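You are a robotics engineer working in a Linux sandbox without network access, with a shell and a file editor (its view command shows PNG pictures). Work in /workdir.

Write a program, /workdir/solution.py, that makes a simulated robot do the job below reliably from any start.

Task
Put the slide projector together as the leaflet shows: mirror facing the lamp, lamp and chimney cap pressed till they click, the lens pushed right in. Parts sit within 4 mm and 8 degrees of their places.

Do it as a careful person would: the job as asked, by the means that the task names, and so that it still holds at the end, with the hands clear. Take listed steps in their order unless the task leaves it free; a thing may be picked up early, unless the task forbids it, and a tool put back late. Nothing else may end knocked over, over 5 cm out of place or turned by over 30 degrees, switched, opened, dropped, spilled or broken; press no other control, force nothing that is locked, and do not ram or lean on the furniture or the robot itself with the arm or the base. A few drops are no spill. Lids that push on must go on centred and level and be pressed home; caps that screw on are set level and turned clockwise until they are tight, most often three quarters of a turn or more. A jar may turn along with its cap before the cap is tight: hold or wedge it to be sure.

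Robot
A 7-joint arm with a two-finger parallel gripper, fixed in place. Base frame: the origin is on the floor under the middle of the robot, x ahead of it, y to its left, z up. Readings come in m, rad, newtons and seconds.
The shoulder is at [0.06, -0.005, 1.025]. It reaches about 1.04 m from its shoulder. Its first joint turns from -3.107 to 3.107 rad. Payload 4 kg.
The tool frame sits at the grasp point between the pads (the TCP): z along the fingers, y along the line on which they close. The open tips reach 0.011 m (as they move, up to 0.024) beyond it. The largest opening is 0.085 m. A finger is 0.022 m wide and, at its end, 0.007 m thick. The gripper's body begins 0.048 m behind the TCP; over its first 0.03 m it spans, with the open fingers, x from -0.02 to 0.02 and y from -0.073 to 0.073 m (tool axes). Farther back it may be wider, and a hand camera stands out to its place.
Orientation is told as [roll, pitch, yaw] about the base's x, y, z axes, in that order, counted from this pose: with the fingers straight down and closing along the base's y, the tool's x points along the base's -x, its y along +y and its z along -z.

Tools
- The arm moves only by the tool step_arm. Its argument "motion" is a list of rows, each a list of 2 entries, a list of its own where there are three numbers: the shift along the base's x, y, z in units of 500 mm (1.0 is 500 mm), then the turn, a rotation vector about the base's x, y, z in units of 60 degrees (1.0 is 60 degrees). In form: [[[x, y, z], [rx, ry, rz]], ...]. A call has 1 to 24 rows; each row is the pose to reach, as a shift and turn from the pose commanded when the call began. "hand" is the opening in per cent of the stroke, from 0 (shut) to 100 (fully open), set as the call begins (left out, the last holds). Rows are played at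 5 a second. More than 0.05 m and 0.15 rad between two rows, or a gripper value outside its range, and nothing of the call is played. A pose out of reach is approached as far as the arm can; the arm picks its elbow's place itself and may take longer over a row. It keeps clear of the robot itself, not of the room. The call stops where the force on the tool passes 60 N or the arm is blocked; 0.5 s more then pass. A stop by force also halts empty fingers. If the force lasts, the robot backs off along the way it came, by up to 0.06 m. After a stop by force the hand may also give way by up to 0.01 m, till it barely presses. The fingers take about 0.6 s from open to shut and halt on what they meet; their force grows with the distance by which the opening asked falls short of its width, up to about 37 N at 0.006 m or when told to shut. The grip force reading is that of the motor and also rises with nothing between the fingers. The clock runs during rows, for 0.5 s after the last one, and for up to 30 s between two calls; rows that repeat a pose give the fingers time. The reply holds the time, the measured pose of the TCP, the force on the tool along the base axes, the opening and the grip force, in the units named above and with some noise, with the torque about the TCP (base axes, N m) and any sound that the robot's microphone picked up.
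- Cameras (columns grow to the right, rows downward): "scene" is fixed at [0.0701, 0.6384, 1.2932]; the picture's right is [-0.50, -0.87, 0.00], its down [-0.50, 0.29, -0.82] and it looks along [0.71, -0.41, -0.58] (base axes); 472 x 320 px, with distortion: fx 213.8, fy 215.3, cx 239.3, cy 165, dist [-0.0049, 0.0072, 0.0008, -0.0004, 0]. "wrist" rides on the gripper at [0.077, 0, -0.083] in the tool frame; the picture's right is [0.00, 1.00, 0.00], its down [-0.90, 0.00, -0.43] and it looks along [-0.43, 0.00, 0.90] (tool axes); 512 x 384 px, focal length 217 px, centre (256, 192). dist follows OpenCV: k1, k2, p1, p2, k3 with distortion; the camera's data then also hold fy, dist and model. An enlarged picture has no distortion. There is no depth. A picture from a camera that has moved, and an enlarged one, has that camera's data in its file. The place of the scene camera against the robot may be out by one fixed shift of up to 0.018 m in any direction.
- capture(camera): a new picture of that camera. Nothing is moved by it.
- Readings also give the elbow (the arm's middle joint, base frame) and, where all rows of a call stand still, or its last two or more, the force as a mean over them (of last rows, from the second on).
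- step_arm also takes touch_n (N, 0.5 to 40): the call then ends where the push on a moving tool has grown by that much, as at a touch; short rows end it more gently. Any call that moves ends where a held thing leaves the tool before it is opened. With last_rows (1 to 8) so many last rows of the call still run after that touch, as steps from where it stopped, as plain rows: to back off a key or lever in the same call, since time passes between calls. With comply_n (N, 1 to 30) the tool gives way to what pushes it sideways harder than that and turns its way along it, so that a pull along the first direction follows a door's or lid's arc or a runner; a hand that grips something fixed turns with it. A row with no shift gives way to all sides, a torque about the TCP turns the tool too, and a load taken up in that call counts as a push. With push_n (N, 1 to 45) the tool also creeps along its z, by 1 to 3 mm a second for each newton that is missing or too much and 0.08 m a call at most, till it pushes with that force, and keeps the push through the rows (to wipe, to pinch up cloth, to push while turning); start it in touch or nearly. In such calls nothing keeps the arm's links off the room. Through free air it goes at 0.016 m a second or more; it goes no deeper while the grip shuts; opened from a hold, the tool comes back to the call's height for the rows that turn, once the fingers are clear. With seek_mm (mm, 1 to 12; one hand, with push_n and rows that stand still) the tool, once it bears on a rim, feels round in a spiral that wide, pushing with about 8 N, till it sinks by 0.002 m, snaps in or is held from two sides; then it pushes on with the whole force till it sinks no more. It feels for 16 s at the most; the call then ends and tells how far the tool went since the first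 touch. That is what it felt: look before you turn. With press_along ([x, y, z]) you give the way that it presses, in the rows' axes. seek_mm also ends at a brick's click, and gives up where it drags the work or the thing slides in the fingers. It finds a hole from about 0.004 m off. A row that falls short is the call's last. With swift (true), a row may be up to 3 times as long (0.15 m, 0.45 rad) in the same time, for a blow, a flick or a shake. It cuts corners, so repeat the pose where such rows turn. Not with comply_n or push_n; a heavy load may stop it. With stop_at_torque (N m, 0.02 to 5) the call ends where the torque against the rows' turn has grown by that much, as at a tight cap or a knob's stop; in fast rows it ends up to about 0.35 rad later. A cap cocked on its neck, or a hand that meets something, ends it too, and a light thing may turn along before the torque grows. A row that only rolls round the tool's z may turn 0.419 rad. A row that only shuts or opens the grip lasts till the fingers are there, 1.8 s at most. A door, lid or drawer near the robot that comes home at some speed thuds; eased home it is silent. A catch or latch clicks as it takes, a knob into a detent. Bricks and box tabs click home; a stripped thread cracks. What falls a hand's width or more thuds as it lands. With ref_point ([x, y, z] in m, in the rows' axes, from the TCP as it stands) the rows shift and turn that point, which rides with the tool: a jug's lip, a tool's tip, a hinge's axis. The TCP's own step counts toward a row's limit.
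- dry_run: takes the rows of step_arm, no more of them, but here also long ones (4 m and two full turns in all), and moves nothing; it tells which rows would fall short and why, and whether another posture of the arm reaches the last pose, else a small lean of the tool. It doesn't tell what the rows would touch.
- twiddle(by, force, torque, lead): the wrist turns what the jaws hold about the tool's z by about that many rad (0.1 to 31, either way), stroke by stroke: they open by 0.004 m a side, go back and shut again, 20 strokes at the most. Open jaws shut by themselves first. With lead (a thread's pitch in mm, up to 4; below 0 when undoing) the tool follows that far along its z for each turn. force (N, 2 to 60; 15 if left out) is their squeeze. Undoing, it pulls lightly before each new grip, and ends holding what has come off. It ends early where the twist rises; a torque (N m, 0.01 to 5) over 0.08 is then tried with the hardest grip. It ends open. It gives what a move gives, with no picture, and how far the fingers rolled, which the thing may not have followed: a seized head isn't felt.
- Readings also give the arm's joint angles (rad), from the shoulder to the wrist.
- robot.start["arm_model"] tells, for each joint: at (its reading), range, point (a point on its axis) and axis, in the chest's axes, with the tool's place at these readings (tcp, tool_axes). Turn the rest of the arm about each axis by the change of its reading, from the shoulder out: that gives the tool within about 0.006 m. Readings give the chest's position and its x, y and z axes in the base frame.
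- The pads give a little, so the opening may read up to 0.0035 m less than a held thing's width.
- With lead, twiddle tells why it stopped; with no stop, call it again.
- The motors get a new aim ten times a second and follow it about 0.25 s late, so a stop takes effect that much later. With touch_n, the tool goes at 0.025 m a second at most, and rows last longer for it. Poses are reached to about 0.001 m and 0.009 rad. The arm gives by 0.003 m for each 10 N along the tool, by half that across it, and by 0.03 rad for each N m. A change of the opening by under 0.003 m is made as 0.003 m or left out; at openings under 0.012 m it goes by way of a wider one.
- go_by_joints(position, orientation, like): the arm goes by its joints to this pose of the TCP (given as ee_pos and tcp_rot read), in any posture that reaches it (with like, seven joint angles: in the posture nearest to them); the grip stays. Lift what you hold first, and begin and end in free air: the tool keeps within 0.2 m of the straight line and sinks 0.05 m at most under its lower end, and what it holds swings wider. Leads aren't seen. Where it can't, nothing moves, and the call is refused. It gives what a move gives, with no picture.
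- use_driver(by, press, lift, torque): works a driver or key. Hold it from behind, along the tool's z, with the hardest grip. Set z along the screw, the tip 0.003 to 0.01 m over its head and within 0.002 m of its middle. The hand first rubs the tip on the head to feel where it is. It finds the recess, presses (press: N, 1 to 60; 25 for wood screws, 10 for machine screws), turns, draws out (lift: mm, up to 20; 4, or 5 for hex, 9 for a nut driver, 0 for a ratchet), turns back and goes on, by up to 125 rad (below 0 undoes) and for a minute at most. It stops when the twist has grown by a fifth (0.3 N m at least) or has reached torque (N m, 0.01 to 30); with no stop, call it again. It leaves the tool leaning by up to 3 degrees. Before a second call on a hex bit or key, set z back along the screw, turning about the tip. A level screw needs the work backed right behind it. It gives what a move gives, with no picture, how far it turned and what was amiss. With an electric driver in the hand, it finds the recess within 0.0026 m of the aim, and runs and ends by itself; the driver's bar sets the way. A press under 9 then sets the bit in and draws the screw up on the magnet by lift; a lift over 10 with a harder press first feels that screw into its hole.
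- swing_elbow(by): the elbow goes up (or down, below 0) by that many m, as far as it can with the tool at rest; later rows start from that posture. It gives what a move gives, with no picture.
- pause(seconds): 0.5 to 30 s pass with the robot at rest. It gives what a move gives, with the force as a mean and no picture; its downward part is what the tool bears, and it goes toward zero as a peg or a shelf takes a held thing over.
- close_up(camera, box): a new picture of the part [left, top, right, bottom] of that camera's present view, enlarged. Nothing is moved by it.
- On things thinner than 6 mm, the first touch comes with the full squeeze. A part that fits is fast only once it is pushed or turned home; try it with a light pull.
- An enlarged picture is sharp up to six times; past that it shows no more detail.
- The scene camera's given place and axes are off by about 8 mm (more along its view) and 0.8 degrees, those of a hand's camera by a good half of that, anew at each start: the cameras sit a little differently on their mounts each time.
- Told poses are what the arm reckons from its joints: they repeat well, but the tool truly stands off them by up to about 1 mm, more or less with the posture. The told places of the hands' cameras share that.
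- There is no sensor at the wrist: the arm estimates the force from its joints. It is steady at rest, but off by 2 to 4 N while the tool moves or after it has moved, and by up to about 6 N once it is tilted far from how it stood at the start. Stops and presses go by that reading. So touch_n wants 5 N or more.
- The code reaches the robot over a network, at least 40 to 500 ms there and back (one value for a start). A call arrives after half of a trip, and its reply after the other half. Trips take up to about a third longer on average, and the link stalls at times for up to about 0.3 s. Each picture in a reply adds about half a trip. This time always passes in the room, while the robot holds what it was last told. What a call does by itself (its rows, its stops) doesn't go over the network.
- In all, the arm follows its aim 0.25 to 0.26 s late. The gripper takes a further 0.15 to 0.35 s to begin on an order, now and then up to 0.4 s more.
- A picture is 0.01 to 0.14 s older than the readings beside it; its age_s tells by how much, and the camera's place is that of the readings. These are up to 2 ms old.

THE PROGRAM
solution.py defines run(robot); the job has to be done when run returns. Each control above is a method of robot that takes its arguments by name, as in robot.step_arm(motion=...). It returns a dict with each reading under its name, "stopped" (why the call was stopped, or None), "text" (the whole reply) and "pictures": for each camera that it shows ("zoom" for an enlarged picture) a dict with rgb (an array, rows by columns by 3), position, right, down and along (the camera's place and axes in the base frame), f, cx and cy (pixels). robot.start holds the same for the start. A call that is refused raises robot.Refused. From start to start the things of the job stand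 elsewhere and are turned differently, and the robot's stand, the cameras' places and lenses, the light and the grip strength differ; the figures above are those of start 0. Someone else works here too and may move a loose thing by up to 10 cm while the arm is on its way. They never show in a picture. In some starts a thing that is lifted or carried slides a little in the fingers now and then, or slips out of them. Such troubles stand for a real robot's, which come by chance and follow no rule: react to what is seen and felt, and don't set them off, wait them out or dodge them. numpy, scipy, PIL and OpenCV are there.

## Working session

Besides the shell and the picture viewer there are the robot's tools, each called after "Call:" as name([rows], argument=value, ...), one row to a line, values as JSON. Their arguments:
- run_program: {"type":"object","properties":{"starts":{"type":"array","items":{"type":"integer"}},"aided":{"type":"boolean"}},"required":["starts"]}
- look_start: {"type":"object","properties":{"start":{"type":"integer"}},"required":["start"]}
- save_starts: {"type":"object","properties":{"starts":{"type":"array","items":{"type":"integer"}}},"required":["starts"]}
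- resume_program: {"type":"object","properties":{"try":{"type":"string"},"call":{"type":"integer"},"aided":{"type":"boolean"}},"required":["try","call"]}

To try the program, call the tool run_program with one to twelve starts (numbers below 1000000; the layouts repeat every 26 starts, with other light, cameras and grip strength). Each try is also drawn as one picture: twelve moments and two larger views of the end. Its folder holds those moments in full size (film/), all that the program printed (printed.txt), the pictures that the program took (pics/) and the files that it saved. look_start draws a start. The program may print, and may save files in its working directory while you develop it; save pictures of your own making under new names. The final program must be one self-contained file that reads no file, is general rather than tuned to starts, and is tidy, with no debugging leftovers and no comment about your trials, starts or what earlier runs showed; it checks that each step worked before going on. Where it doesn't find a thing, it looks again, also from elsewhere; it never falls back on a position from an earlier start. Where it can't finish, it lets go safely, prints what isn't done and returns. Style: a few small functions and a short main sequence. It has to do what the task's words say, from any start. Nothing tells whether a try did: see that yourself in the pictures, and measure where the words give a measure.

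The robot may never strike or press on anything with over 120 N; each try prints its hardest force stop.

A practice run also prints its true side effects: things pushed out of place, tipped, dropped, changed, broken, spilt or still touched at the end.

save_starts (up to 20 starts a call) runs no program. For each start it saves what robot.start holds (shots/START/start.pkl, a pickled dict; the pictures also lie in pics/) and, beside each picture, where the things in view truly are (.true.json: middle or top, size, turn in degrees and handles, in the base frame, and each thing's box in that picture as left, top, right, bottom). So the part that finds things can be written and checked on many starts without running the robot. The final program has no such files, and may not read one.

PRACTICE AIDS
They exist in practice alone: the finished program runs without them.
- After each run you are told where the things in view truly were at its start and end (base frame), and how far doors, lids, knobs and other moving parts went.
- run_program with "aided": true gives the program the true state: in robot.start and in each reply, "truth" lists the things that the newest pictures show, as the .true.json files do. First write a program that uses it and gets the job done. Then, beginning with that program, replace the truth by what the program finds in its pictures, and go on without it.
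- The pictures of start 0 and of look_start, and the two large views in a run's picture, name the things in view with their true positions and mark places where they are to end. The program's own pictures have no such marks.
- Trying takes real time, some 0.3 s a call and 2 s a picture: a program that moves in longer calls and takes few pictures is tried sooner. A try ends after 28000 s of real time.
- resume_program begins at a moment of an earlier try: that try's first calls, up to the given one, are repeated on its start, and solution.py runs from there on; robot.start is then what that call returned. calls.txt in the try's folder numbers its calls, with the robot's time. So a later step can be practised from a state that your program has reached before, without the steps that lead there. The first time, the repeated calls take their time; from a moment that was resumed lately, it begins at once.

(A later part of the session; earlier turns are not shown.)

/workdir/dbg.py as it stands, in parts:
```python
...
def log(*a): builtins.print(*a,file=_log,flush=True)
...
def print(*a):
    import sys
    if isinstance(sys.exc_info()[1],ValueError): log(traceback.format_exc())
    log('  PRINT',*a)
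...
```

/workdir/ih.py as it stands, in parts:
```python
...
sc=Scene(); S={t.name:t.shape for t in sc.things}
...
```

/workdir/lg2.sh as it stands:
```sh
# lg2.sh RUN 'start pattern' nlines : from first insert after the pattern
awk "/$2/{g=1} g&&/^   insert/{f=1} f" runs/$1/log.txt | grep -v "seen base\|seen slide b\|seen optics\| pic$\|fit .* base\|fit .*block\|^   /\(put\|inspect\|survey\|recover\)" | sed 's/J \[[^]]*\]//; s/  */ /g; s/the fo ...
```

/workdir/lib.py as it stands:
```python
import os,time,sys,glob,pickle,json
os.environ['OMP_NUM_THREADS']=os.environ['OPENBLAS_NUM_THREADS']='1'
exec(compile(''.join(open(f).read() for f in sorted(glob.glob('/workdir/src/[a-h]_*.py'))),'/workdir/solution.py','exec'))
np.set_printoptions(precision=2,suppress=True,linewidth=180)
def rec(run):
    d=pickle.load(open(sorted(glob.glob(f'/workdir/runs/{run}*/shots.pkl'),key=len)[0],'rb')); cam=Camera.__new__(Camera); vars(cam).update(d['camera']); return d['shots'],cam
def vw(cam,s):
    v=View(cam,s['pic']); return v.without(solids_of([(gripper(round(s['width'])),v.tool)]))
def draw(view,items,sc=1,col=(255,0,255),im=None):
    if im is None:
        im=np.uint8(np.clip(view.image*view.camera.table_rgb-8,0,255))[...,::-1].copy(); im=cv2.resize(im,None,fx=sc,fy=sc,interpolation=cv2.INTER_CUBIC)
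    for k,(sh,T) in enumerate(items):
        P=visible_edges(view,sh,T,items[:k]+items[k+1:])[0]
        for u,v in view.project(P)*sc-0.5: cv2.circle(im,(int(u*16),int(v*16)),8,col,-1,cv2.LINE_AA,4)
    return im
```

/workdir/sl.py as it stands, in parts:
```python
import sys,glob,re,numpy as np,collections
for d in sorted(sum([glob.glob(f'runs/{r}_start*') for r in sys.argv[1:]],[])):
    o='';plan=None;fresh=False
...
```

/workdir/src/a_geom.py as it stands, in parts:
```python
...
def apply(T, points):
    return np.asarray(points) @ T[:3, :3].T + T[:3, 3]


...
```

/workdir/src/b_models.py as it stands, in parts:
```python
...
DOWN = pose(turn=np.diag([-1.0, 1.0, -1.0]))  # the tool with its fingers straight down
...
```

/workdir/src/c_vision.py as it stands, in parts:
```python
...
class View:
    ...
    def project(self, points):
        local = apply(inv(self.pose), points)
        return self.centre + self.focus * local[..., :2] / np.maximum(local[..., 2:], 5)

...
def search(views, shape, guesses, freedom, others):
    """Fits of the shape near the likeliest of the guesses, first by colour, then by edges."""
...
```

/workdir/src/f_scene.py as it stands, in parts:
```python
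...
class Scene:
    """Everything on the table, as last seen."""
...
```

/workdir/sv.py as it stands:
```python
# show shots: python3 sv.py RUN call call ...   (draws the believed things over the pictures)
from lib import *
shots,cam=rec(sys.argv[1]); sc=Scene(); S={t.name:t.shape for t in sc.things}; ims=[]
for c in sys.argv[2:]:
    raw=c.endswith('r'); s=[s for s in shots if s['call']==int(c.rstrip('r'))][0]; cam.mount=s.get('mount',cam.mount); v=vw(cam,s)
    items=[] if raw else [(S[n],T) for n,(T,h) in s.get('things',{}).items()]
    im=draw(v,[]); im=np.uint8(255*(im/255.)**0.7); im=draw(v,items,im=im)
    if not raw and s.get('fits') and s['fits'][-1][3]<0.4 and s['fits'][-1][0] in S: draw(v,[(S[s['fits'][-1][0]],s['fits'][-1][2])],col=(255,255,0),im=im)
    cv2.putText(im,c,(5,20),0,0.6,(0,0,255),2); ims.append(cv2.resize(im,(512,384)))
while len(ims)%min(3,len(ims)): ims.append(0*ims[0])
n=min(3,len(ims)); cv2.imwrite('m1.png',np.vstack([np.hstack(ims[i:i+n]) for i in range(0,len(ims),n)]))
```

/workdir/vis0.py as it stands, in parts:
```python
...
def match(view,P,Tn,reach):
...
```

```bash
cd /workdir && awk '/== first slide/{f=1} f' runs/044_start177/log.txt | grep -v "seen base\|seen optics\|fit .* base\|fit .*optics\|block\|^   /\|    find" | sed 's/J \[[^]]*\]//; s/  */ /g; s/the force on the tool changed.*//' | cut -c1-150 | awk '/== second/{f=1} f' | head -44; grep mount runs/044_start1{77,69}/log.txt
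```

```text
== second slide (787s real)
 plan second slide True (3, 0.0, array([ 0., 0., -1.]), 'slide carrier', np.float64(0.0)) 0.0s
 pick
 #213 533.1s 14 [554.2 -27.9 913. ] [ 0. 0. 113.] F [-2.2 0.8 0.3] w 16.1 
 #214 536.6s 14 [ 535. -203.8 913.1] [-0. 0. 17.] F [-1.2 -0.7 0.6] w 16.1 
 #215 538.0s swing_elbow by=0.2 [ 535.2 -203.7 913.5] [-0. 0. 17.] F [-0.2 -1.4 0.1] w 16.1 out of reach, approached as far as the arm can: row 1
 #216 pic
 fit 0.46 [ 0.1 0.1 0. 0.7 0.2 -0.3] 74 second slide
 seen second slide err [ 0.3 0. -0.1] yaw -0.9 tilt 0.6/0 0.1s
 #217 541.3s 2 hand=19.9 [ 535.1 -203.7 913.2] [-0. 0. 17.] F [-0.2 -1.3 0.1] w 16.1 
 #218 545.8s 4 touch_n=14 [ 534. -205.5 824.9] [ 1. 0. 16.] F [-0.6 -0.7 0.5] w 16.1 
 #219 pic
 fit 0.49 [-0. 0. 0. -0.1 -0. 0.1] 74 second slide
 seen second slide err [-0.4 -0. -0.1] yaw -0.7 tilt 0.5/0 0.1s
 #220 549.1s 3 touch_n=10 [ 533.1 -205.4 794.9] [ 0. 0. 16.] F [-0.9 -1. 1.3] w 16.1 
 #221 550.6s 2 hand=0.0 [ 533.1 -205.3 795. ] [ 1. 0. 16.] F [-1.1 -0.6 1.1] w 2.9 
 #222 552.4s 5 [ 533.4 -205.5 819.4] [ 0. 0. 16.] F [-2.1 -1.4 0.7] w 2.9 
 put
 #223 556.8s 16 [578.4 -8.6 939.6] [ -0. -0. 112.] F [-1.4 -1.5 0.9] w 2.9 
 #224 560.6s 15 [627.8 203.3 940.2] [ -0. 0. -143.] F [-1.6 -0.9 0.6] w 2.9 
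 #225 562.5s swing_elbow by=0.2 [627.8 203.2 939.8] [ -0. 0. -144.] F [-1.7 -0.3 0.6] w 2.9 out of reach, approached as far as the arm can: row 1
 #226 pic
 fit 0.41 [-0.4 -0.3 -0. 0.4 -0.4 0.5] 119 slide carrier
 seen slide carrier err [-0.5 -0.3 -0.7] yaw -0.0 tilt 0.7/0 0.2s
 fit 0.23 [-0.2 0.2 -1.1 -0. -0.1 0.3] 39 second slide
 hold second slide slid [-0.8 -0.9 -1. ] err [ 0.6 1.1 -0.1] 0.1] yaw 0.2 tilt 0.4/0
 #227 569.8s 3 touch_n=14 [624.2 200. 865.2] [ -0. 1. -143.] F [-1.5 -0.8 0.8] w 2.9 
 #228 pic
 fit 0.34 [-0.1 -0. -1.5 0.4 0.1 0.4] 84 second slide
 hold second slide slid [-0.6 -0.8 -0.4] err [ 0.5 1. -1.1] 1.1] yaw -0.4 tilt 1.0/0
 fit 0.46 [-0.5 0.1 -0. 0.4 -0.3 -0.3] 84 slide carrier
 seen slide carrier err [-1.7 -0.8 -0.7] yaw -0.2 tilt 1.3/0 0.2s
 #229 572.4s 2 touch_n=8 [622.8 198.2 860.3] [ 0. 1. -143.] F [-1. -1.6 1.3] w 2.9 
 insert
 #230 573.8s 2 touch_n=7 [623. 198.1 856.9] [ 0. 1. -143.] F [-1.9 -1.3 1. ] w 2.9 stopped in row 1: 
 #231 575.3s 2 touch_n=11 [623.2 198.5 856.4] [ 0. 1. -143.] F [ 0.9 -0.4 1. ] w 2.9 stopped in row 1: 
 #232 592.7s 2 push_n=10 seek_mm=4 [623.1 198. 854.9] [ -0. 1. -142.] F [-3.8 -1.9 8.2] w 2.9 the tool went since the first touch: [-0.0004, -0.0007, 
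 #233 594.2s 4 [623.5 197.7 866.5] [ -0. 1. -143.] F [-0.2 -0.7 0.1] w 2.9 
 !! TROUBLE the second slide does not go in
 PRINT Trouble: the second slide does not go in
 recover
 #234 595.4s 2 hand=0.0 [623.5 197.7 866.1] [ -0. 1. -143.] F [-0.2 -0.7 0.1] w 2.9 
 #235 597.2s 4 [623.5 197.6 979.4] [ 0. 1. -143.] F [-2.2 -2.6 1.1] w 2.9 
 #236 599.1s 6 [ 484.4 148.2 1074.7] [ -0. 0. -143.] F [-0.6 -1.5 -0.4] w 2.9 
runs/044_start177/log.txt:   mount [-3.8  3.9  6.8  5.2 -0.5  1.8] [615.5 111.7 739.9]
runs/044_start169/log.txt:   mount [ 2.7  1.1  2.  -4.2  3.9 -2.2] [586.1  59.8 740. ]
```

```bash
cd /workdir && awk '/== slide carrier/{f=1} f' runs/044_start172/log.txt | grep -v "seen base\|seen optics\|fit .* base\|fit .*optics\|^   /\|    find [blho]" | sed 's/J \[[^]]*\]//; s/  */ /g; s/the force on the tool changed.*//' | cut -c1-130 | grep -v "^ #[0-9]* [0-9.]*s [0-9g]*[a-z_]* \[\|hand=100\|survey" | head -70
```

```text
== slide carrier (703s real)
 plan slide carrier True (12, 0.0, array([ 0., 0., -1.]), 'base', np.float64(0.0)) 0.2s
 pick
 #218 pic
 fit 0.50 [ 0.2 -1.2 0. 0. -0. -0. ] 680 slide block
 seen slide block err [ 1.3 0.5 -4.4] yaw 0.0 tilt 0.2/0 0.5s
 fit 0.50 [-0. -0. 0. 0. -0. -0.] 680 slide block
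 seen slide block err [ 1.3 0.5 -4.4] yaw 0.0 tilt 0.2/0 0.5s
 fit 0.62 [ 0. 0.1 0. -0.1 0. 0. ] 160 slide carrier
 seen slide carrier err [ 1.1 1.2 -0.3] yaw 0.1 tilt 0.1/0 0.2s
 #219 482.0s 2 hand=30.5 [ 674.6 -262.6 907.2] [ -0. -0. 158.] F [0.2 0.8 0.2] w 26.0 
 #220 486.4s 4 touch_n=14 [ 675. -264.3 818.1] [ -0. -0. 158.] F [ 1.1 -0.8 1. ] w 26.0 
 #221 pic
 fit 0.52 [-0.2 0.1 0. 0. 0. 0.1] 313 slide block
 seen slide block err [ 1.1 0.6 -4.4] yaw 0.1 tilt 0.2/0 0.5s
 fit 0.77 [ 0. 0. -0. -0. -0.1 -0. ] 134 slide carrier
 seen slide carrier err [ 0.8 1.4 -0.3] yaw 0.1 tilt 0.2/0 0.2s
 #222 489.4s 3 touch_n=10 [ 674.9 -264.1 788.4] [ -0. -0. 158.] F [ 0.8 -3.2 0.5] w 26.0 
 #223 490.8s 2 hand=0.0 [ 674.6 -264.1 788.3] [ 0. 0. 158.] F [ 0.2 -2. 0.4] w 12.1 
 put
 #227 500.7s swing_elbow by=0.2 [696.6 24. 934.3] [ 0. -0. -59.] F [ 2.5 -0.7 -0.6] w 12.1 out of reach, approached as far as the 
 #228 pic
 fit 0.13 [ 0.9 -0.2 0. -0. 0. 0.3] 119 slide block
 !! TROUBLE the slide block is not where it was
 PRINT Trouble: the slide block is not where it was
 recover
 #229 502.8s 2 hand=0.0 [696.7 23.9 934.1] [ 0. -0. -59.] F [ 2.5 -0.9 -0.5] w 12.1 
 #234 pic
 #236 pic
 #238 pic
 #240 pic
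 find slide block 0 True 0.43 level err [ 1.6 1. -4.4] yaw 0.1 tilt 0.2/0 0.5s
== slide carrier (769s real)
 plan slide carrier True (12.1, 0, array([ 0., 0., -1.]), 'base', np.float64(0.0)) 0.1s
 put
 #242 530.5s swing_elbow by=0.2 [697.9 23.6 933.5] [ 0. 0. -59.] F [ 2.1 -0.7 -0.8] w 12.1 out of reach, approached as far as the 
 #243 pic
 fit 0.13 [-0.1 0. -0. -0. -0. -0. ] 115 slide block
 !! TROUBLE the slide block is not where it was
 PRINT Trouble: the slide block is not where it was
 recover
 #244 532.7s 2 hand=0.0 [697.7 23.5 933.8] [ 0. 0. -59.] F [ 1.7 -0.2 -0.9] w 12.1 
 #249 pic
 #251 pic
 #253 pic
 #255 pic
 find slide block 0 True 0.44 level err [ 1.5 0.7 -4.4] yaw 0.1 tilt 0.2/0 0.5s
== slide carrier (815s real)
 plan slide carrier True (12.1, 0, array([ 0., 0., -1.]), 'base', np.float64(0.21)) 0.0s
 put
 #257 558.5s swing_elbow by=0.2 [698.1 23.6 934.1] [ 0. -0. -60.] F [ 0.2 0.4 -1.3] w 12.1 out of reach, approached as far as the 
 #258 pic
 fit 0.15 [ 0.5 -0.1 0. -0. 0. 0.3] 119 slide block
 !! TROUBLE the slide block is not where it was
 PRINT Trouble: the slide block is not where it was
 recover
 #259 560.5s 2 hand=0.0 [698. 23.4 934.1] [ 0. -0. -60.] F [ 0.3 0.5 -1.2] w 12.1 
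 !! TROUBLE the arm stopped: stopped in row 16: the held thing left the tool; the commanded pose is now the measured one
 PRINT Trouble: the arm stopped: stopped in row 16: the held thing left the tool; the commanded pose is now the measured one
 recover
 #261 565.4s 2 hand=0.0 [ 678.1 -224. 869.2] [ 0. 0. 179.] F [ 0. -0.1 0.5] w 0.0 
 #267 pic
 #269 pic
 #271 pic
 #273 pic
 find slide block 0 True 0.34 level err [ 1.5 0.8 -4.4] yaw 0.1 tilt 0.2/0 0.5s
 #275 pic
 #277 pic
 #279 pic
 find slide carrier 1 False 0.13 28.8s
```

```bash
cd /workdir && python3 sv.py 044_start172 228r 228 275r 277r 279r 269r; cp m1.png m2.png; python3 sv.py 044_start177 226r 228r 228
```

```text
(no output)
```

View /workdir/m2.png

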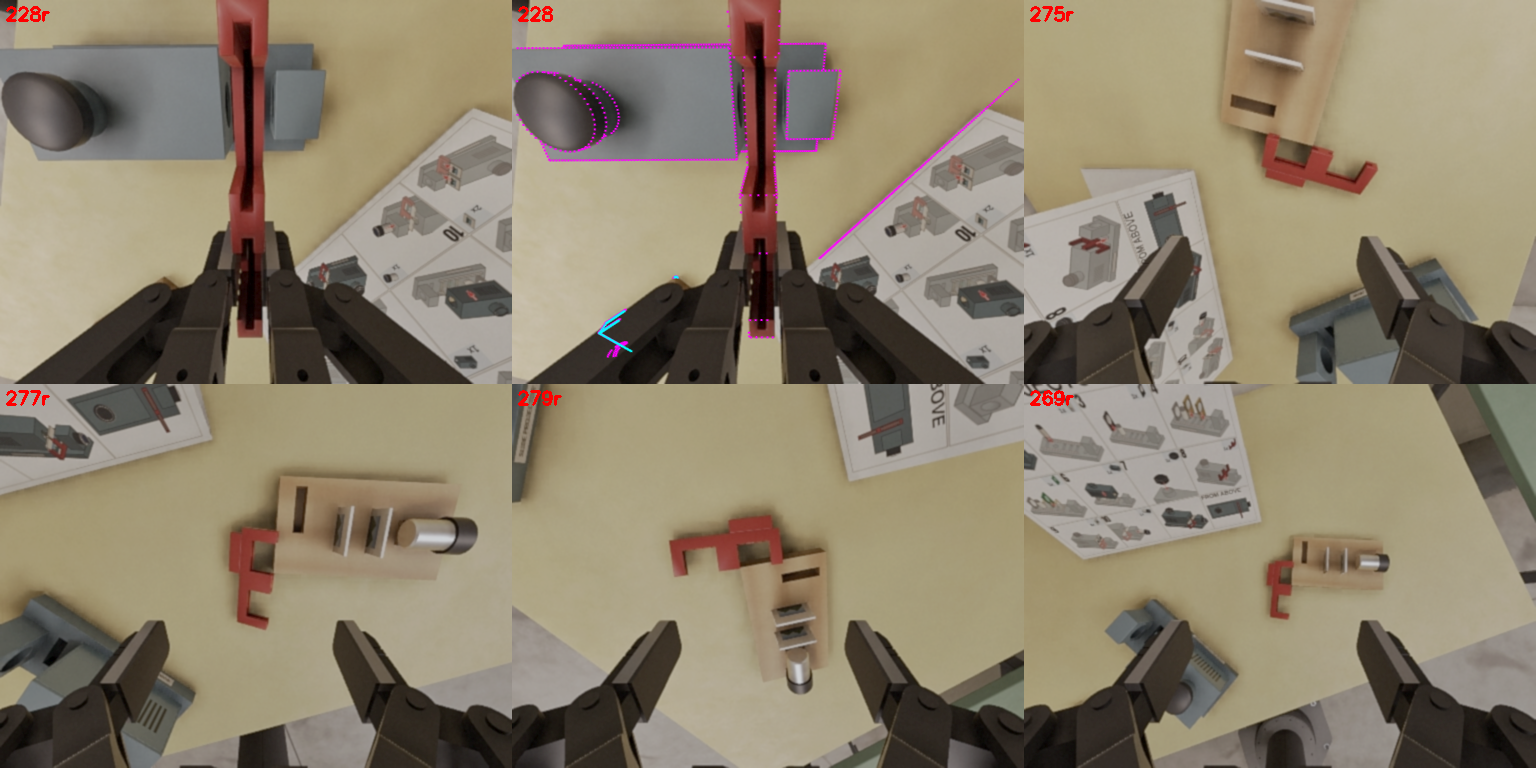

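View /workdir/m1.png

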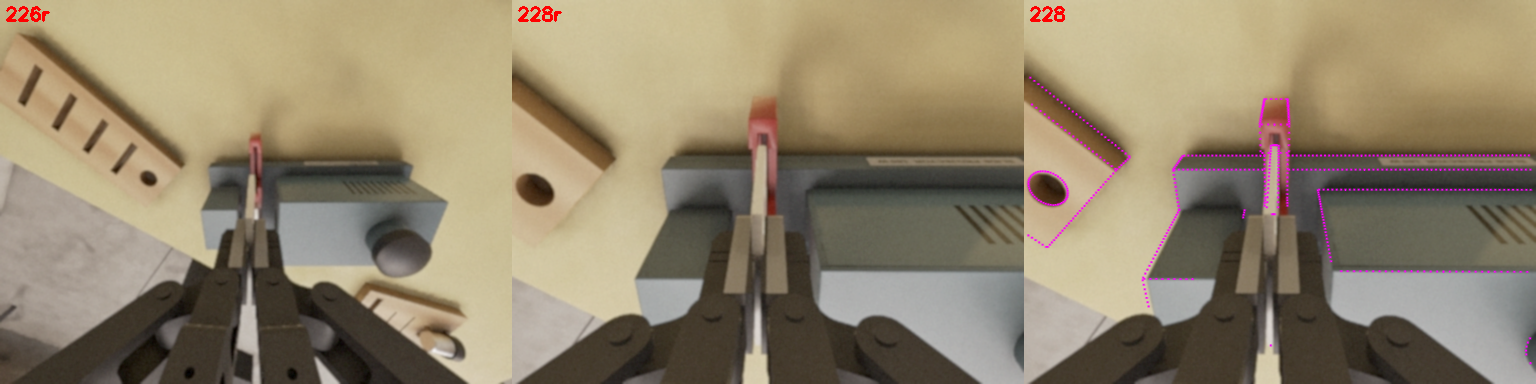

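```bash
cd /workdir && awk '/== first slide/{f=1} f' runs/044_start177/log.txt | grep "seen slide c\|hold \|seek\|TROUB\|touch_n=7\|plan\|seen second\|hand=[0-9.]* " | sed 's/J \[[^]]*\]//; s/  */ /g; s/the force on the tool changed.*//' | cut -c1-230 | awk '/does not go/{f=1} f' | head -36; grep "seek" runs/044_start177/log.txt | sed 's/.*the tool went/went/' | cut -c1-250
cat > zz.py <<'E'
# zoom on the fingers: zz.py RUN calls
from lib import *
shots,cam=rec(sys.argv[1]); sc=Scene(); S={t.name:t.shape for t in sc.things}; ims=[]
for c in sys.argv[2:]:
    s=[s for s in shots if s['call']==int(c)][0]; cam.mount=s.get('mount',cam.mount); v=vw(cam,s)
    items=[(S[n],T) for n,(T,h) in s.get('things',{}).items() if 'slide' in n and 'block' not in n]
    for it in ([],items):
        im=draw(v,[],4); im=np.uint8(255*(im/255.)**0.7); im=draw(v,it,4,im=im); u,w=(v.project(apply(v.tool,(0,0,50)))*4).astype(int)
        ims.append(im[max(w-330,0):max(w-330,0)+700,u-110:u+110])
cv2.imwrite('m1.png',np.hstack(ims))
E
grep -B8 "touch_n=8 " runs/044_start177/log.txt | grep "pic$" | tail -4
```

```text
 !! TROUBLE the second slide does not go in
 #234 595.4s 2 hand=0.0 [623.5 197.7 866.1] [ -0. 1. -143.] F [-0.2 -0.7 0.1] w 2.9 
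 plan second slide True (2.9, 0, array([-0., 0., -1.]), 'slide carrier', np.float64(0.0)) 0.0s
 seen slide carrier err [-2.5 -1.2 -0.8] yaw -0.1 tilt 1.2/0 0.2s
 hold second slide slid [-1. -0.8 -0.6] err [1. 0.8 0.5] 0.5] yaw -0.3 tilt 1.8/3
 hold second slide slid [-1.2 -0.7 -0.3] err [1.2 0.6 0.2] 0.2] yaw -0.3 tilt 1.5/4
 seen slide carrier err [-2.9 -1.5 -0.8] yaw 0.1 tilt 1.2/0 0.2s
 #251 641.1s 2 touch_n=7 [623.4 198.6 854.8] [ -0. 1. -142.] F [-0.5 -1.1 1.2] w 2.9 stopped in row 1: 
 #253 659.9s 2 push_n=10 seek_mm=4 [623.2 200. 852.4] [ -0. 1. -143.] F [-4.6 1. 9.4] w 2.9 the tool went since the first touch: [-0.0002, 0.0012, -0.0011]
 !! TROUBLE the second slide does not go in
 #255 662.6s 2 hand=0.0 [623.4 199. 864.8] [ 0. 1. -142.] F [-1.3 -1.2 -0.4] w 2.9 
 plan second slide True (2.9, 0, array([-0., 0., -1.]), 'slide carrier', np.float64(0.21)) 0.0s
 seen slide carrier err [-2.3 -1.2 -0.8] yaw 0.1 tilt 1.2/0 0.2s
 hold second slide slid [-1. -0.9 -1.4] err [0.8 0.8 0.6] 0.6] yaw -0.1 tilt 1.5/8
 hold second slide slid [-1.6 -0.7 -0.8] err [ 1.5 0.7 -0.1] 0.1] yaw 0.0 tilt 1.3/9
 seen slide carrier err [-2.2 -1.1 -0.8] yaw 0.0 tilt 1.0/0 0.2s
 #272 705.6s 2 touch_n=7 [624.1 199.6 852.4] [ 0. 1. -143.] F [-0.8 -1.1 2.7] w 2.9 stopped in row 1: 
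 #274 724.5s 2 push_n=10 seek_mm=4 [620.8 200.3 851.3] [ 0. 0. -143.] F [-2.7 -2.7 10.8] w 2.9 the tool went since the first touch: [-0.0042, 0.0003, -0.0001]
 !! TROUBLE the second slide does not go in
 #276 727.2s 2 hand=0.0 [619.6 201.6 862.6] [ 0. 1. -143.] F [-1.9 -0.7 0.6] w 2.9 
 #281 743.7s 2 hand=19.8 [ 532.8 -205.4 803.6] [ 0. 0. 16.] F [-0.5 -1.1 -1. ] w 16.8 
 #285 750.8s 2 hand=100.0 [ 472.5 -179.4 1075.3] [-0. 0. 16.] F [-1.4 0.3 0.5] w 85.2 
 plan second slide True None 2.3s
 plan second slide False None 7.1s
 !! TROUBLE the second slide cannot be brought home from where it is
 #303 817.7s 2 hand=100.0 [ 472.4 -178.8 1074.9] [ 0. 0. -123.] F [-1.5 -1.2 0.3] w 85.2 
 plan second slide True None 2.4s
 plan second slide False None 6.9s
 !! TROUBLE the second slide cannot be brought home from where it is
 #321 879.5s 2 hand=100.0 [ 472.9 -179.4 1074.8] [ 0. 0. -123.] F [-1.1 -1.6 0.5] w 85.2 
 plan second slide True None 2.3s
 plan second slide False None 6.7s
 !! TROUBLE the second slide cannot be brought home from where it is
 #339 937.1s 2 hand=100.0 [ 472.8 -178.8 1075.2] [ 0. 0. -123.] F [-1.5 0.1 0.4] w 85.2 
 plan second slide True None 2.2s
 plan second slide False None 6.9s
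went since the first touch: [-0.0004, -0.0007, -0.0006]
went since the first touch: [-0.0002, 0.0012, -0.0011]
went since the first touch: [-0.0042, 0.0003, -0.0001]
  #207 pic
  #228 pic
  #249 pic
  #270 pic
```

```bash
cd /workdir && python3 zz.py 044_start177 207 228 270; grep "find second" runs/044_start177/log.txt | head -3
```

```text
    find second slide 1 True 0.32 LOOSE err [-0.  -0.2  0.9] yaw 0.1 tilt 159.3/22 10.6s
    find second slide 1 True 0.29 LOOSE err [-0.1 -0.1  1.4] yaw 0.1 tilt 159.3/22 10.0s
    find second slide 1 True 0.31 LOOSE err [ 0.1 -0.4  1.2] yaw 0.2 tilt 159.1/22 10.4s
```

View /workdir/m1.png

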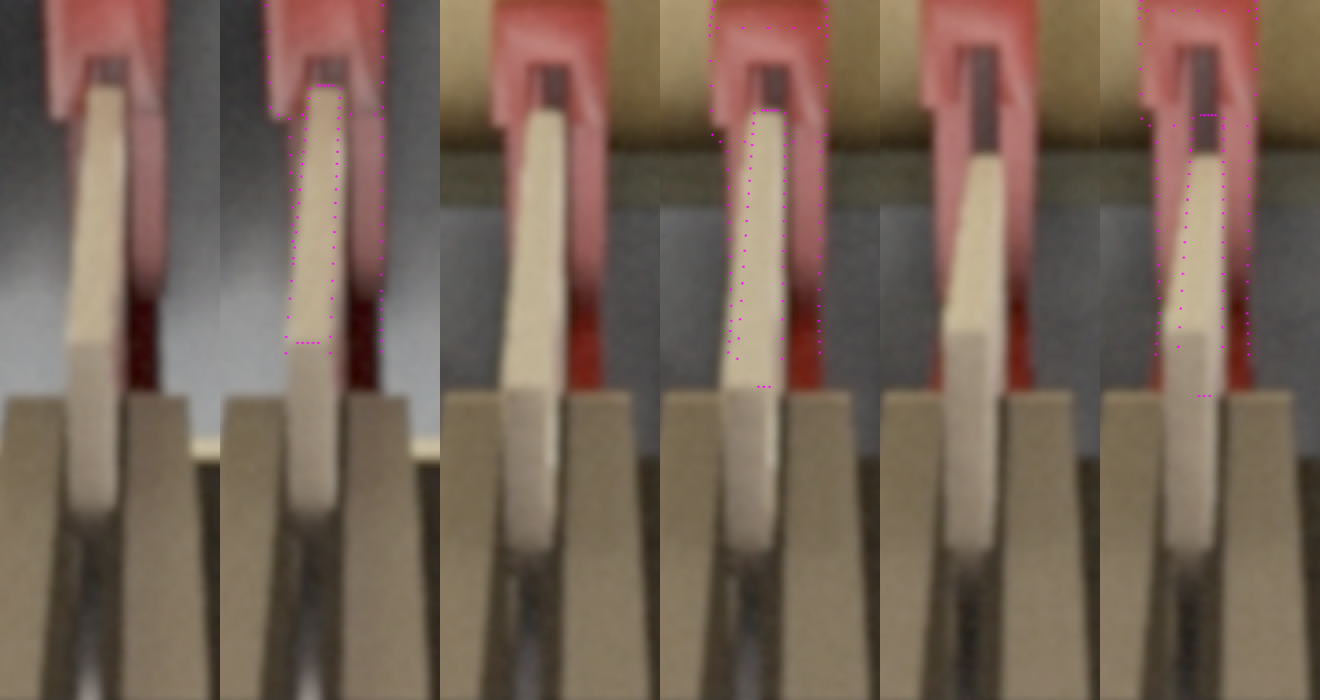

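```bash
cd /workdir && sed -n '/#202 /,/#229 /p' runs/044_start177/log.txt | grep "pic$\|base\|carrier\|hold" | grep -v plan | sed 's/  */ /g' | cut -c1-100; sed -n '/   look_over/,/\/look_over/p' runs/044_start177/log.txt | grep "seen\|find base" | tail -8 | sed 's/  */ /g' | cut -c1-100
cat > ss.py <<'E'
# slide insertions: believed-minus-true offset of slide against carrier along the groove (mm) at the last look, and what followed
from lib import *
import re
rows=[]
for d in sorted(sum([glob.glob(f'runs/{r}_start*') for r in sys.argv[1:]],[])):
    L=open(d+'/log.txt').read().split('\n'); h=c=None; o=''
    for i,l in enumerate(L):
        m=re.match(r'    hold (first|second) slide slid .*err \[([^]]*)\]',l)
        if m: h=(m[1],np.array(m[2].split(),float),i)
        m=re.match(r'    seen slide carrier err \[([^]]*)\]',l)
        if m: c=np.array(m[1].split(),float)
        m=re.match(r'    seen base err \[([^]]*)\]',l)
        if m: b=np.array(m[1].split(),float)
        if l=='   insert' and h and i-h[2]<9:
            m=re.search(r'\] \[([^]]*)\] F.* w ([\d.]+)',L[i+1])
            if not m or float(m[2])>10: continue
            R=Rotation.from_euler('xyz',np.array(m[1].split(),float),degrees=True).as_matrix()@DOWN[:3,:3]
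            txt=' '.join(L[i+1:i+5]); k='S' if 'seek' in txt else '2' if 'touch_n=11' in txt else '-'
            rows.append((h[1][0]-(c@R)[0],h[1][1]-(c@R)[1],h[1][0],(c@R)[0],(b@R)[0],k,h[0][0],d[5:]))
for k in '-2S':
    A=np.array([r[:5] for r in rows if r[5]==k]); print(k,len(A),'mean',A.mean(0),'rms',np.sqrt((A**2).mean(0)))
print([(round(r[0],1),round(r[1],1),r[6]) for r in rows if r[5]=='S'].__repr__().replace('np.float64','').replace(' ',''))
E
python3 ss.py 036 039 040 041 042 044
```

```text
 #205 pic
 fit 0.48 [-1.3 -3.4 -0. 0. 0. -0.1] 680 base
 seen base err [-0.1 0.1 0.2] yaw 0.0 tilt 0.1/0 0.8s
 fit 0.49 [-0. -0.1 -0. 0. 0. -0. ] 678 base
 seen base err [-0.1 -0. 0.2] yaw -0.0 tilt 0.1/0 0.8s
 fit 0.50 [ 0. -0. 0. -0. 0. -0.1] 123 slide carrier
 seen slide carrier err [-0.3 0.1 -0.8] yaw -0.4 tilt 0.3/0 0.2s
 hold first slide slid [-0.4 -0.2 -0.7] err [ 0.8 -0.1 -0. ] 0. ] yaw 0.1 tilt 1.1/0
 #207 pic
 hold first slide slid [ 0.6 -0.2 -0.2] err [ 0.1 -0.1 -1.2] 1.2] yaw 0.7 tilt 0.5/0
 fit 0.41 [ 0.1 -0.4 0. 0. -0. 0.4] 466 base
 seen base err [-0. -0.5 0.2] yaw 0.3 tilt 0.1/0 0.7s
 fit 0.40 [ 0.4 -0.1 0. -0.4 -0.2 -0.3] 99 slide carrier
 seen slide carrier err [-0.3 -0.3 -0.7] yaw -0.3 tilt 0.3/0 0.2s
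 #212 pic
 fit 0.37 [-0.2 0.3 0. 0. -0. -0.1] 554 base
 seen base err [-0.2 -0.2 0.2] yaw 0.3 tilt 0.1/0 0.8s
 fit 0.31 [-0.1 0.1 0. 0.3 0.3 0.1] 205 slide carrier
 seen slide carrier err [-0.4 -0. -0.7] yaw -0.3 tilt 0.2/0 0.3s
 #216 pic
 fit 0.39 [ 1.9 3.3 0. -0. 0. -0.2] 369 base
 seen base err [1.8 3.1 0.2] yaw 0.0 tilt 0.1/0 0.7s
 #219 pic
 #226 pic
 fit 0.47 [-1.7 -3.1 -0. 0. -0. -0. ] 777 base
 seen base err [0. 0. 0.2] yaw 0.0 tilt 0.1/0 0.8s
 fit 0.47 [-0. -0. -0. -0. -0. -0.] 776 base
 seen base err [-0. -0. 0.2] yaw 0.0 tilt 0.1/0 0.8s
 fit 0.41 [-0.4 -0.3 -0. 0.4 -0.4 0.5] 119 slide carrier
 seen slide carrier err [-0.5 -0.3 -0.7] yaw -0.0 tilt 0.7/0 0.2s
 hold second slide slid [-0.8 -0.9 -1. ] err [ 0.6 1.1 -0.1] 0.1] yaw 0.2 tilt 0.4/0
 #228 pic
 hold second slide slid [-0.6 -0.8 -0.4] err [ 0.5 1. -1.1] 1.1] yaw -0.4 tilt 1.0/0
 fit 0.38 [-0.4 -0.4 0. 0. 0. 0.1] 415 base
 seen base err [-0.5 -0.4 0.2] yaw 0.1 tilt 0.1/0 0.5s
 fit 0.46 [-0.5 0.1 -0. 0.4 -0.3 -0.3] 84 slide carrier
 seen slide carrier err [-1.7 -0.8 -0.7] yaw -0.2 tilt 1.3/0 0.2s
 seen lamp err [-0.1 0.4 0.8] yaw -179.0 tilt 0.4/0 0.0s
 seen mirror err [ 0.1 -0.2 -2. ] yaw 0.2 tilt 0.4/0 0.0s
 seen rear condenser err [ 0.3 -0.2 -1.3] yaw -1.3 tilt 0.5/0 0.0s
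 seen front condenser err [ 0.1 0. -1.8] yaw -0.2 tilt 0.4/0 0.0s
 seen heat filter err [-0.3 -0.2 -1.5] yaw 0.2 tilt 0.5/0 0.0s
 seen hood err [-0.1 0.4 -0.7] yaw -0.0 tilt 0.2/0 1.0s
 seen chimney cap err [-0.5 -0.5 -0.8] yaw 83.0 tilt 0.2/0 0.6s
 seen slide carrier err [-0.2 0.3 -0.8] yaw -0.3 tilt 0.3/0 1.2s
- 87 mean [ 0.59  0.05  0.7   0.11 -0.05] rms [0.94 0.46 1.19 0.67 0.75]
2 2 mean [ 0.82 -0.61  0.85  0.03  0.07] rms [0.82 0.67 1.01 0.59 0.5 ]
S 29 mean [ 1.2   0.19  0.82 -0.37 -0.23] rms [1.63 0.52 1.12 1.02 0.62]
[((1.6),(0.2),'f'),((1.6),(-0.3),'f'),((0.5),(-0.2),'s'),((0.6),(-0.3),'f'),((0.6),(0.1),'s'),((1.1),(0.1),'f'),((1.6),(-0.5),'s'),((2.5),(-0.0),'s'),((1.1),(0.0),'f'),((1.1),(-0.0),'s'),((1.5),(0.0),'f'),((0.3),(-0.4),'f'),((0.6),(0.4),'f'),((0.5),(-0.1),'f'),((2.6),(0.3),'s'),((0.1),(0.1),'f'),((1.0),(-0.6),'f'),((-0.2),(0.2),'s'),((-0.8),(0.9),'f'),((1.4),(0.6),'f'),((1.6),(0.3),'f'),((0.5),(0.0),'f'),((0.5),(0.2),'s'),((0.1),(-0.1),'f'),((0.7),(0.3),'s'),((1.4),(0.6),'f'),((2.4),(1.4),'s'),((4.4),(1.2),'s'),((3.9),(1.1),'s')]
```

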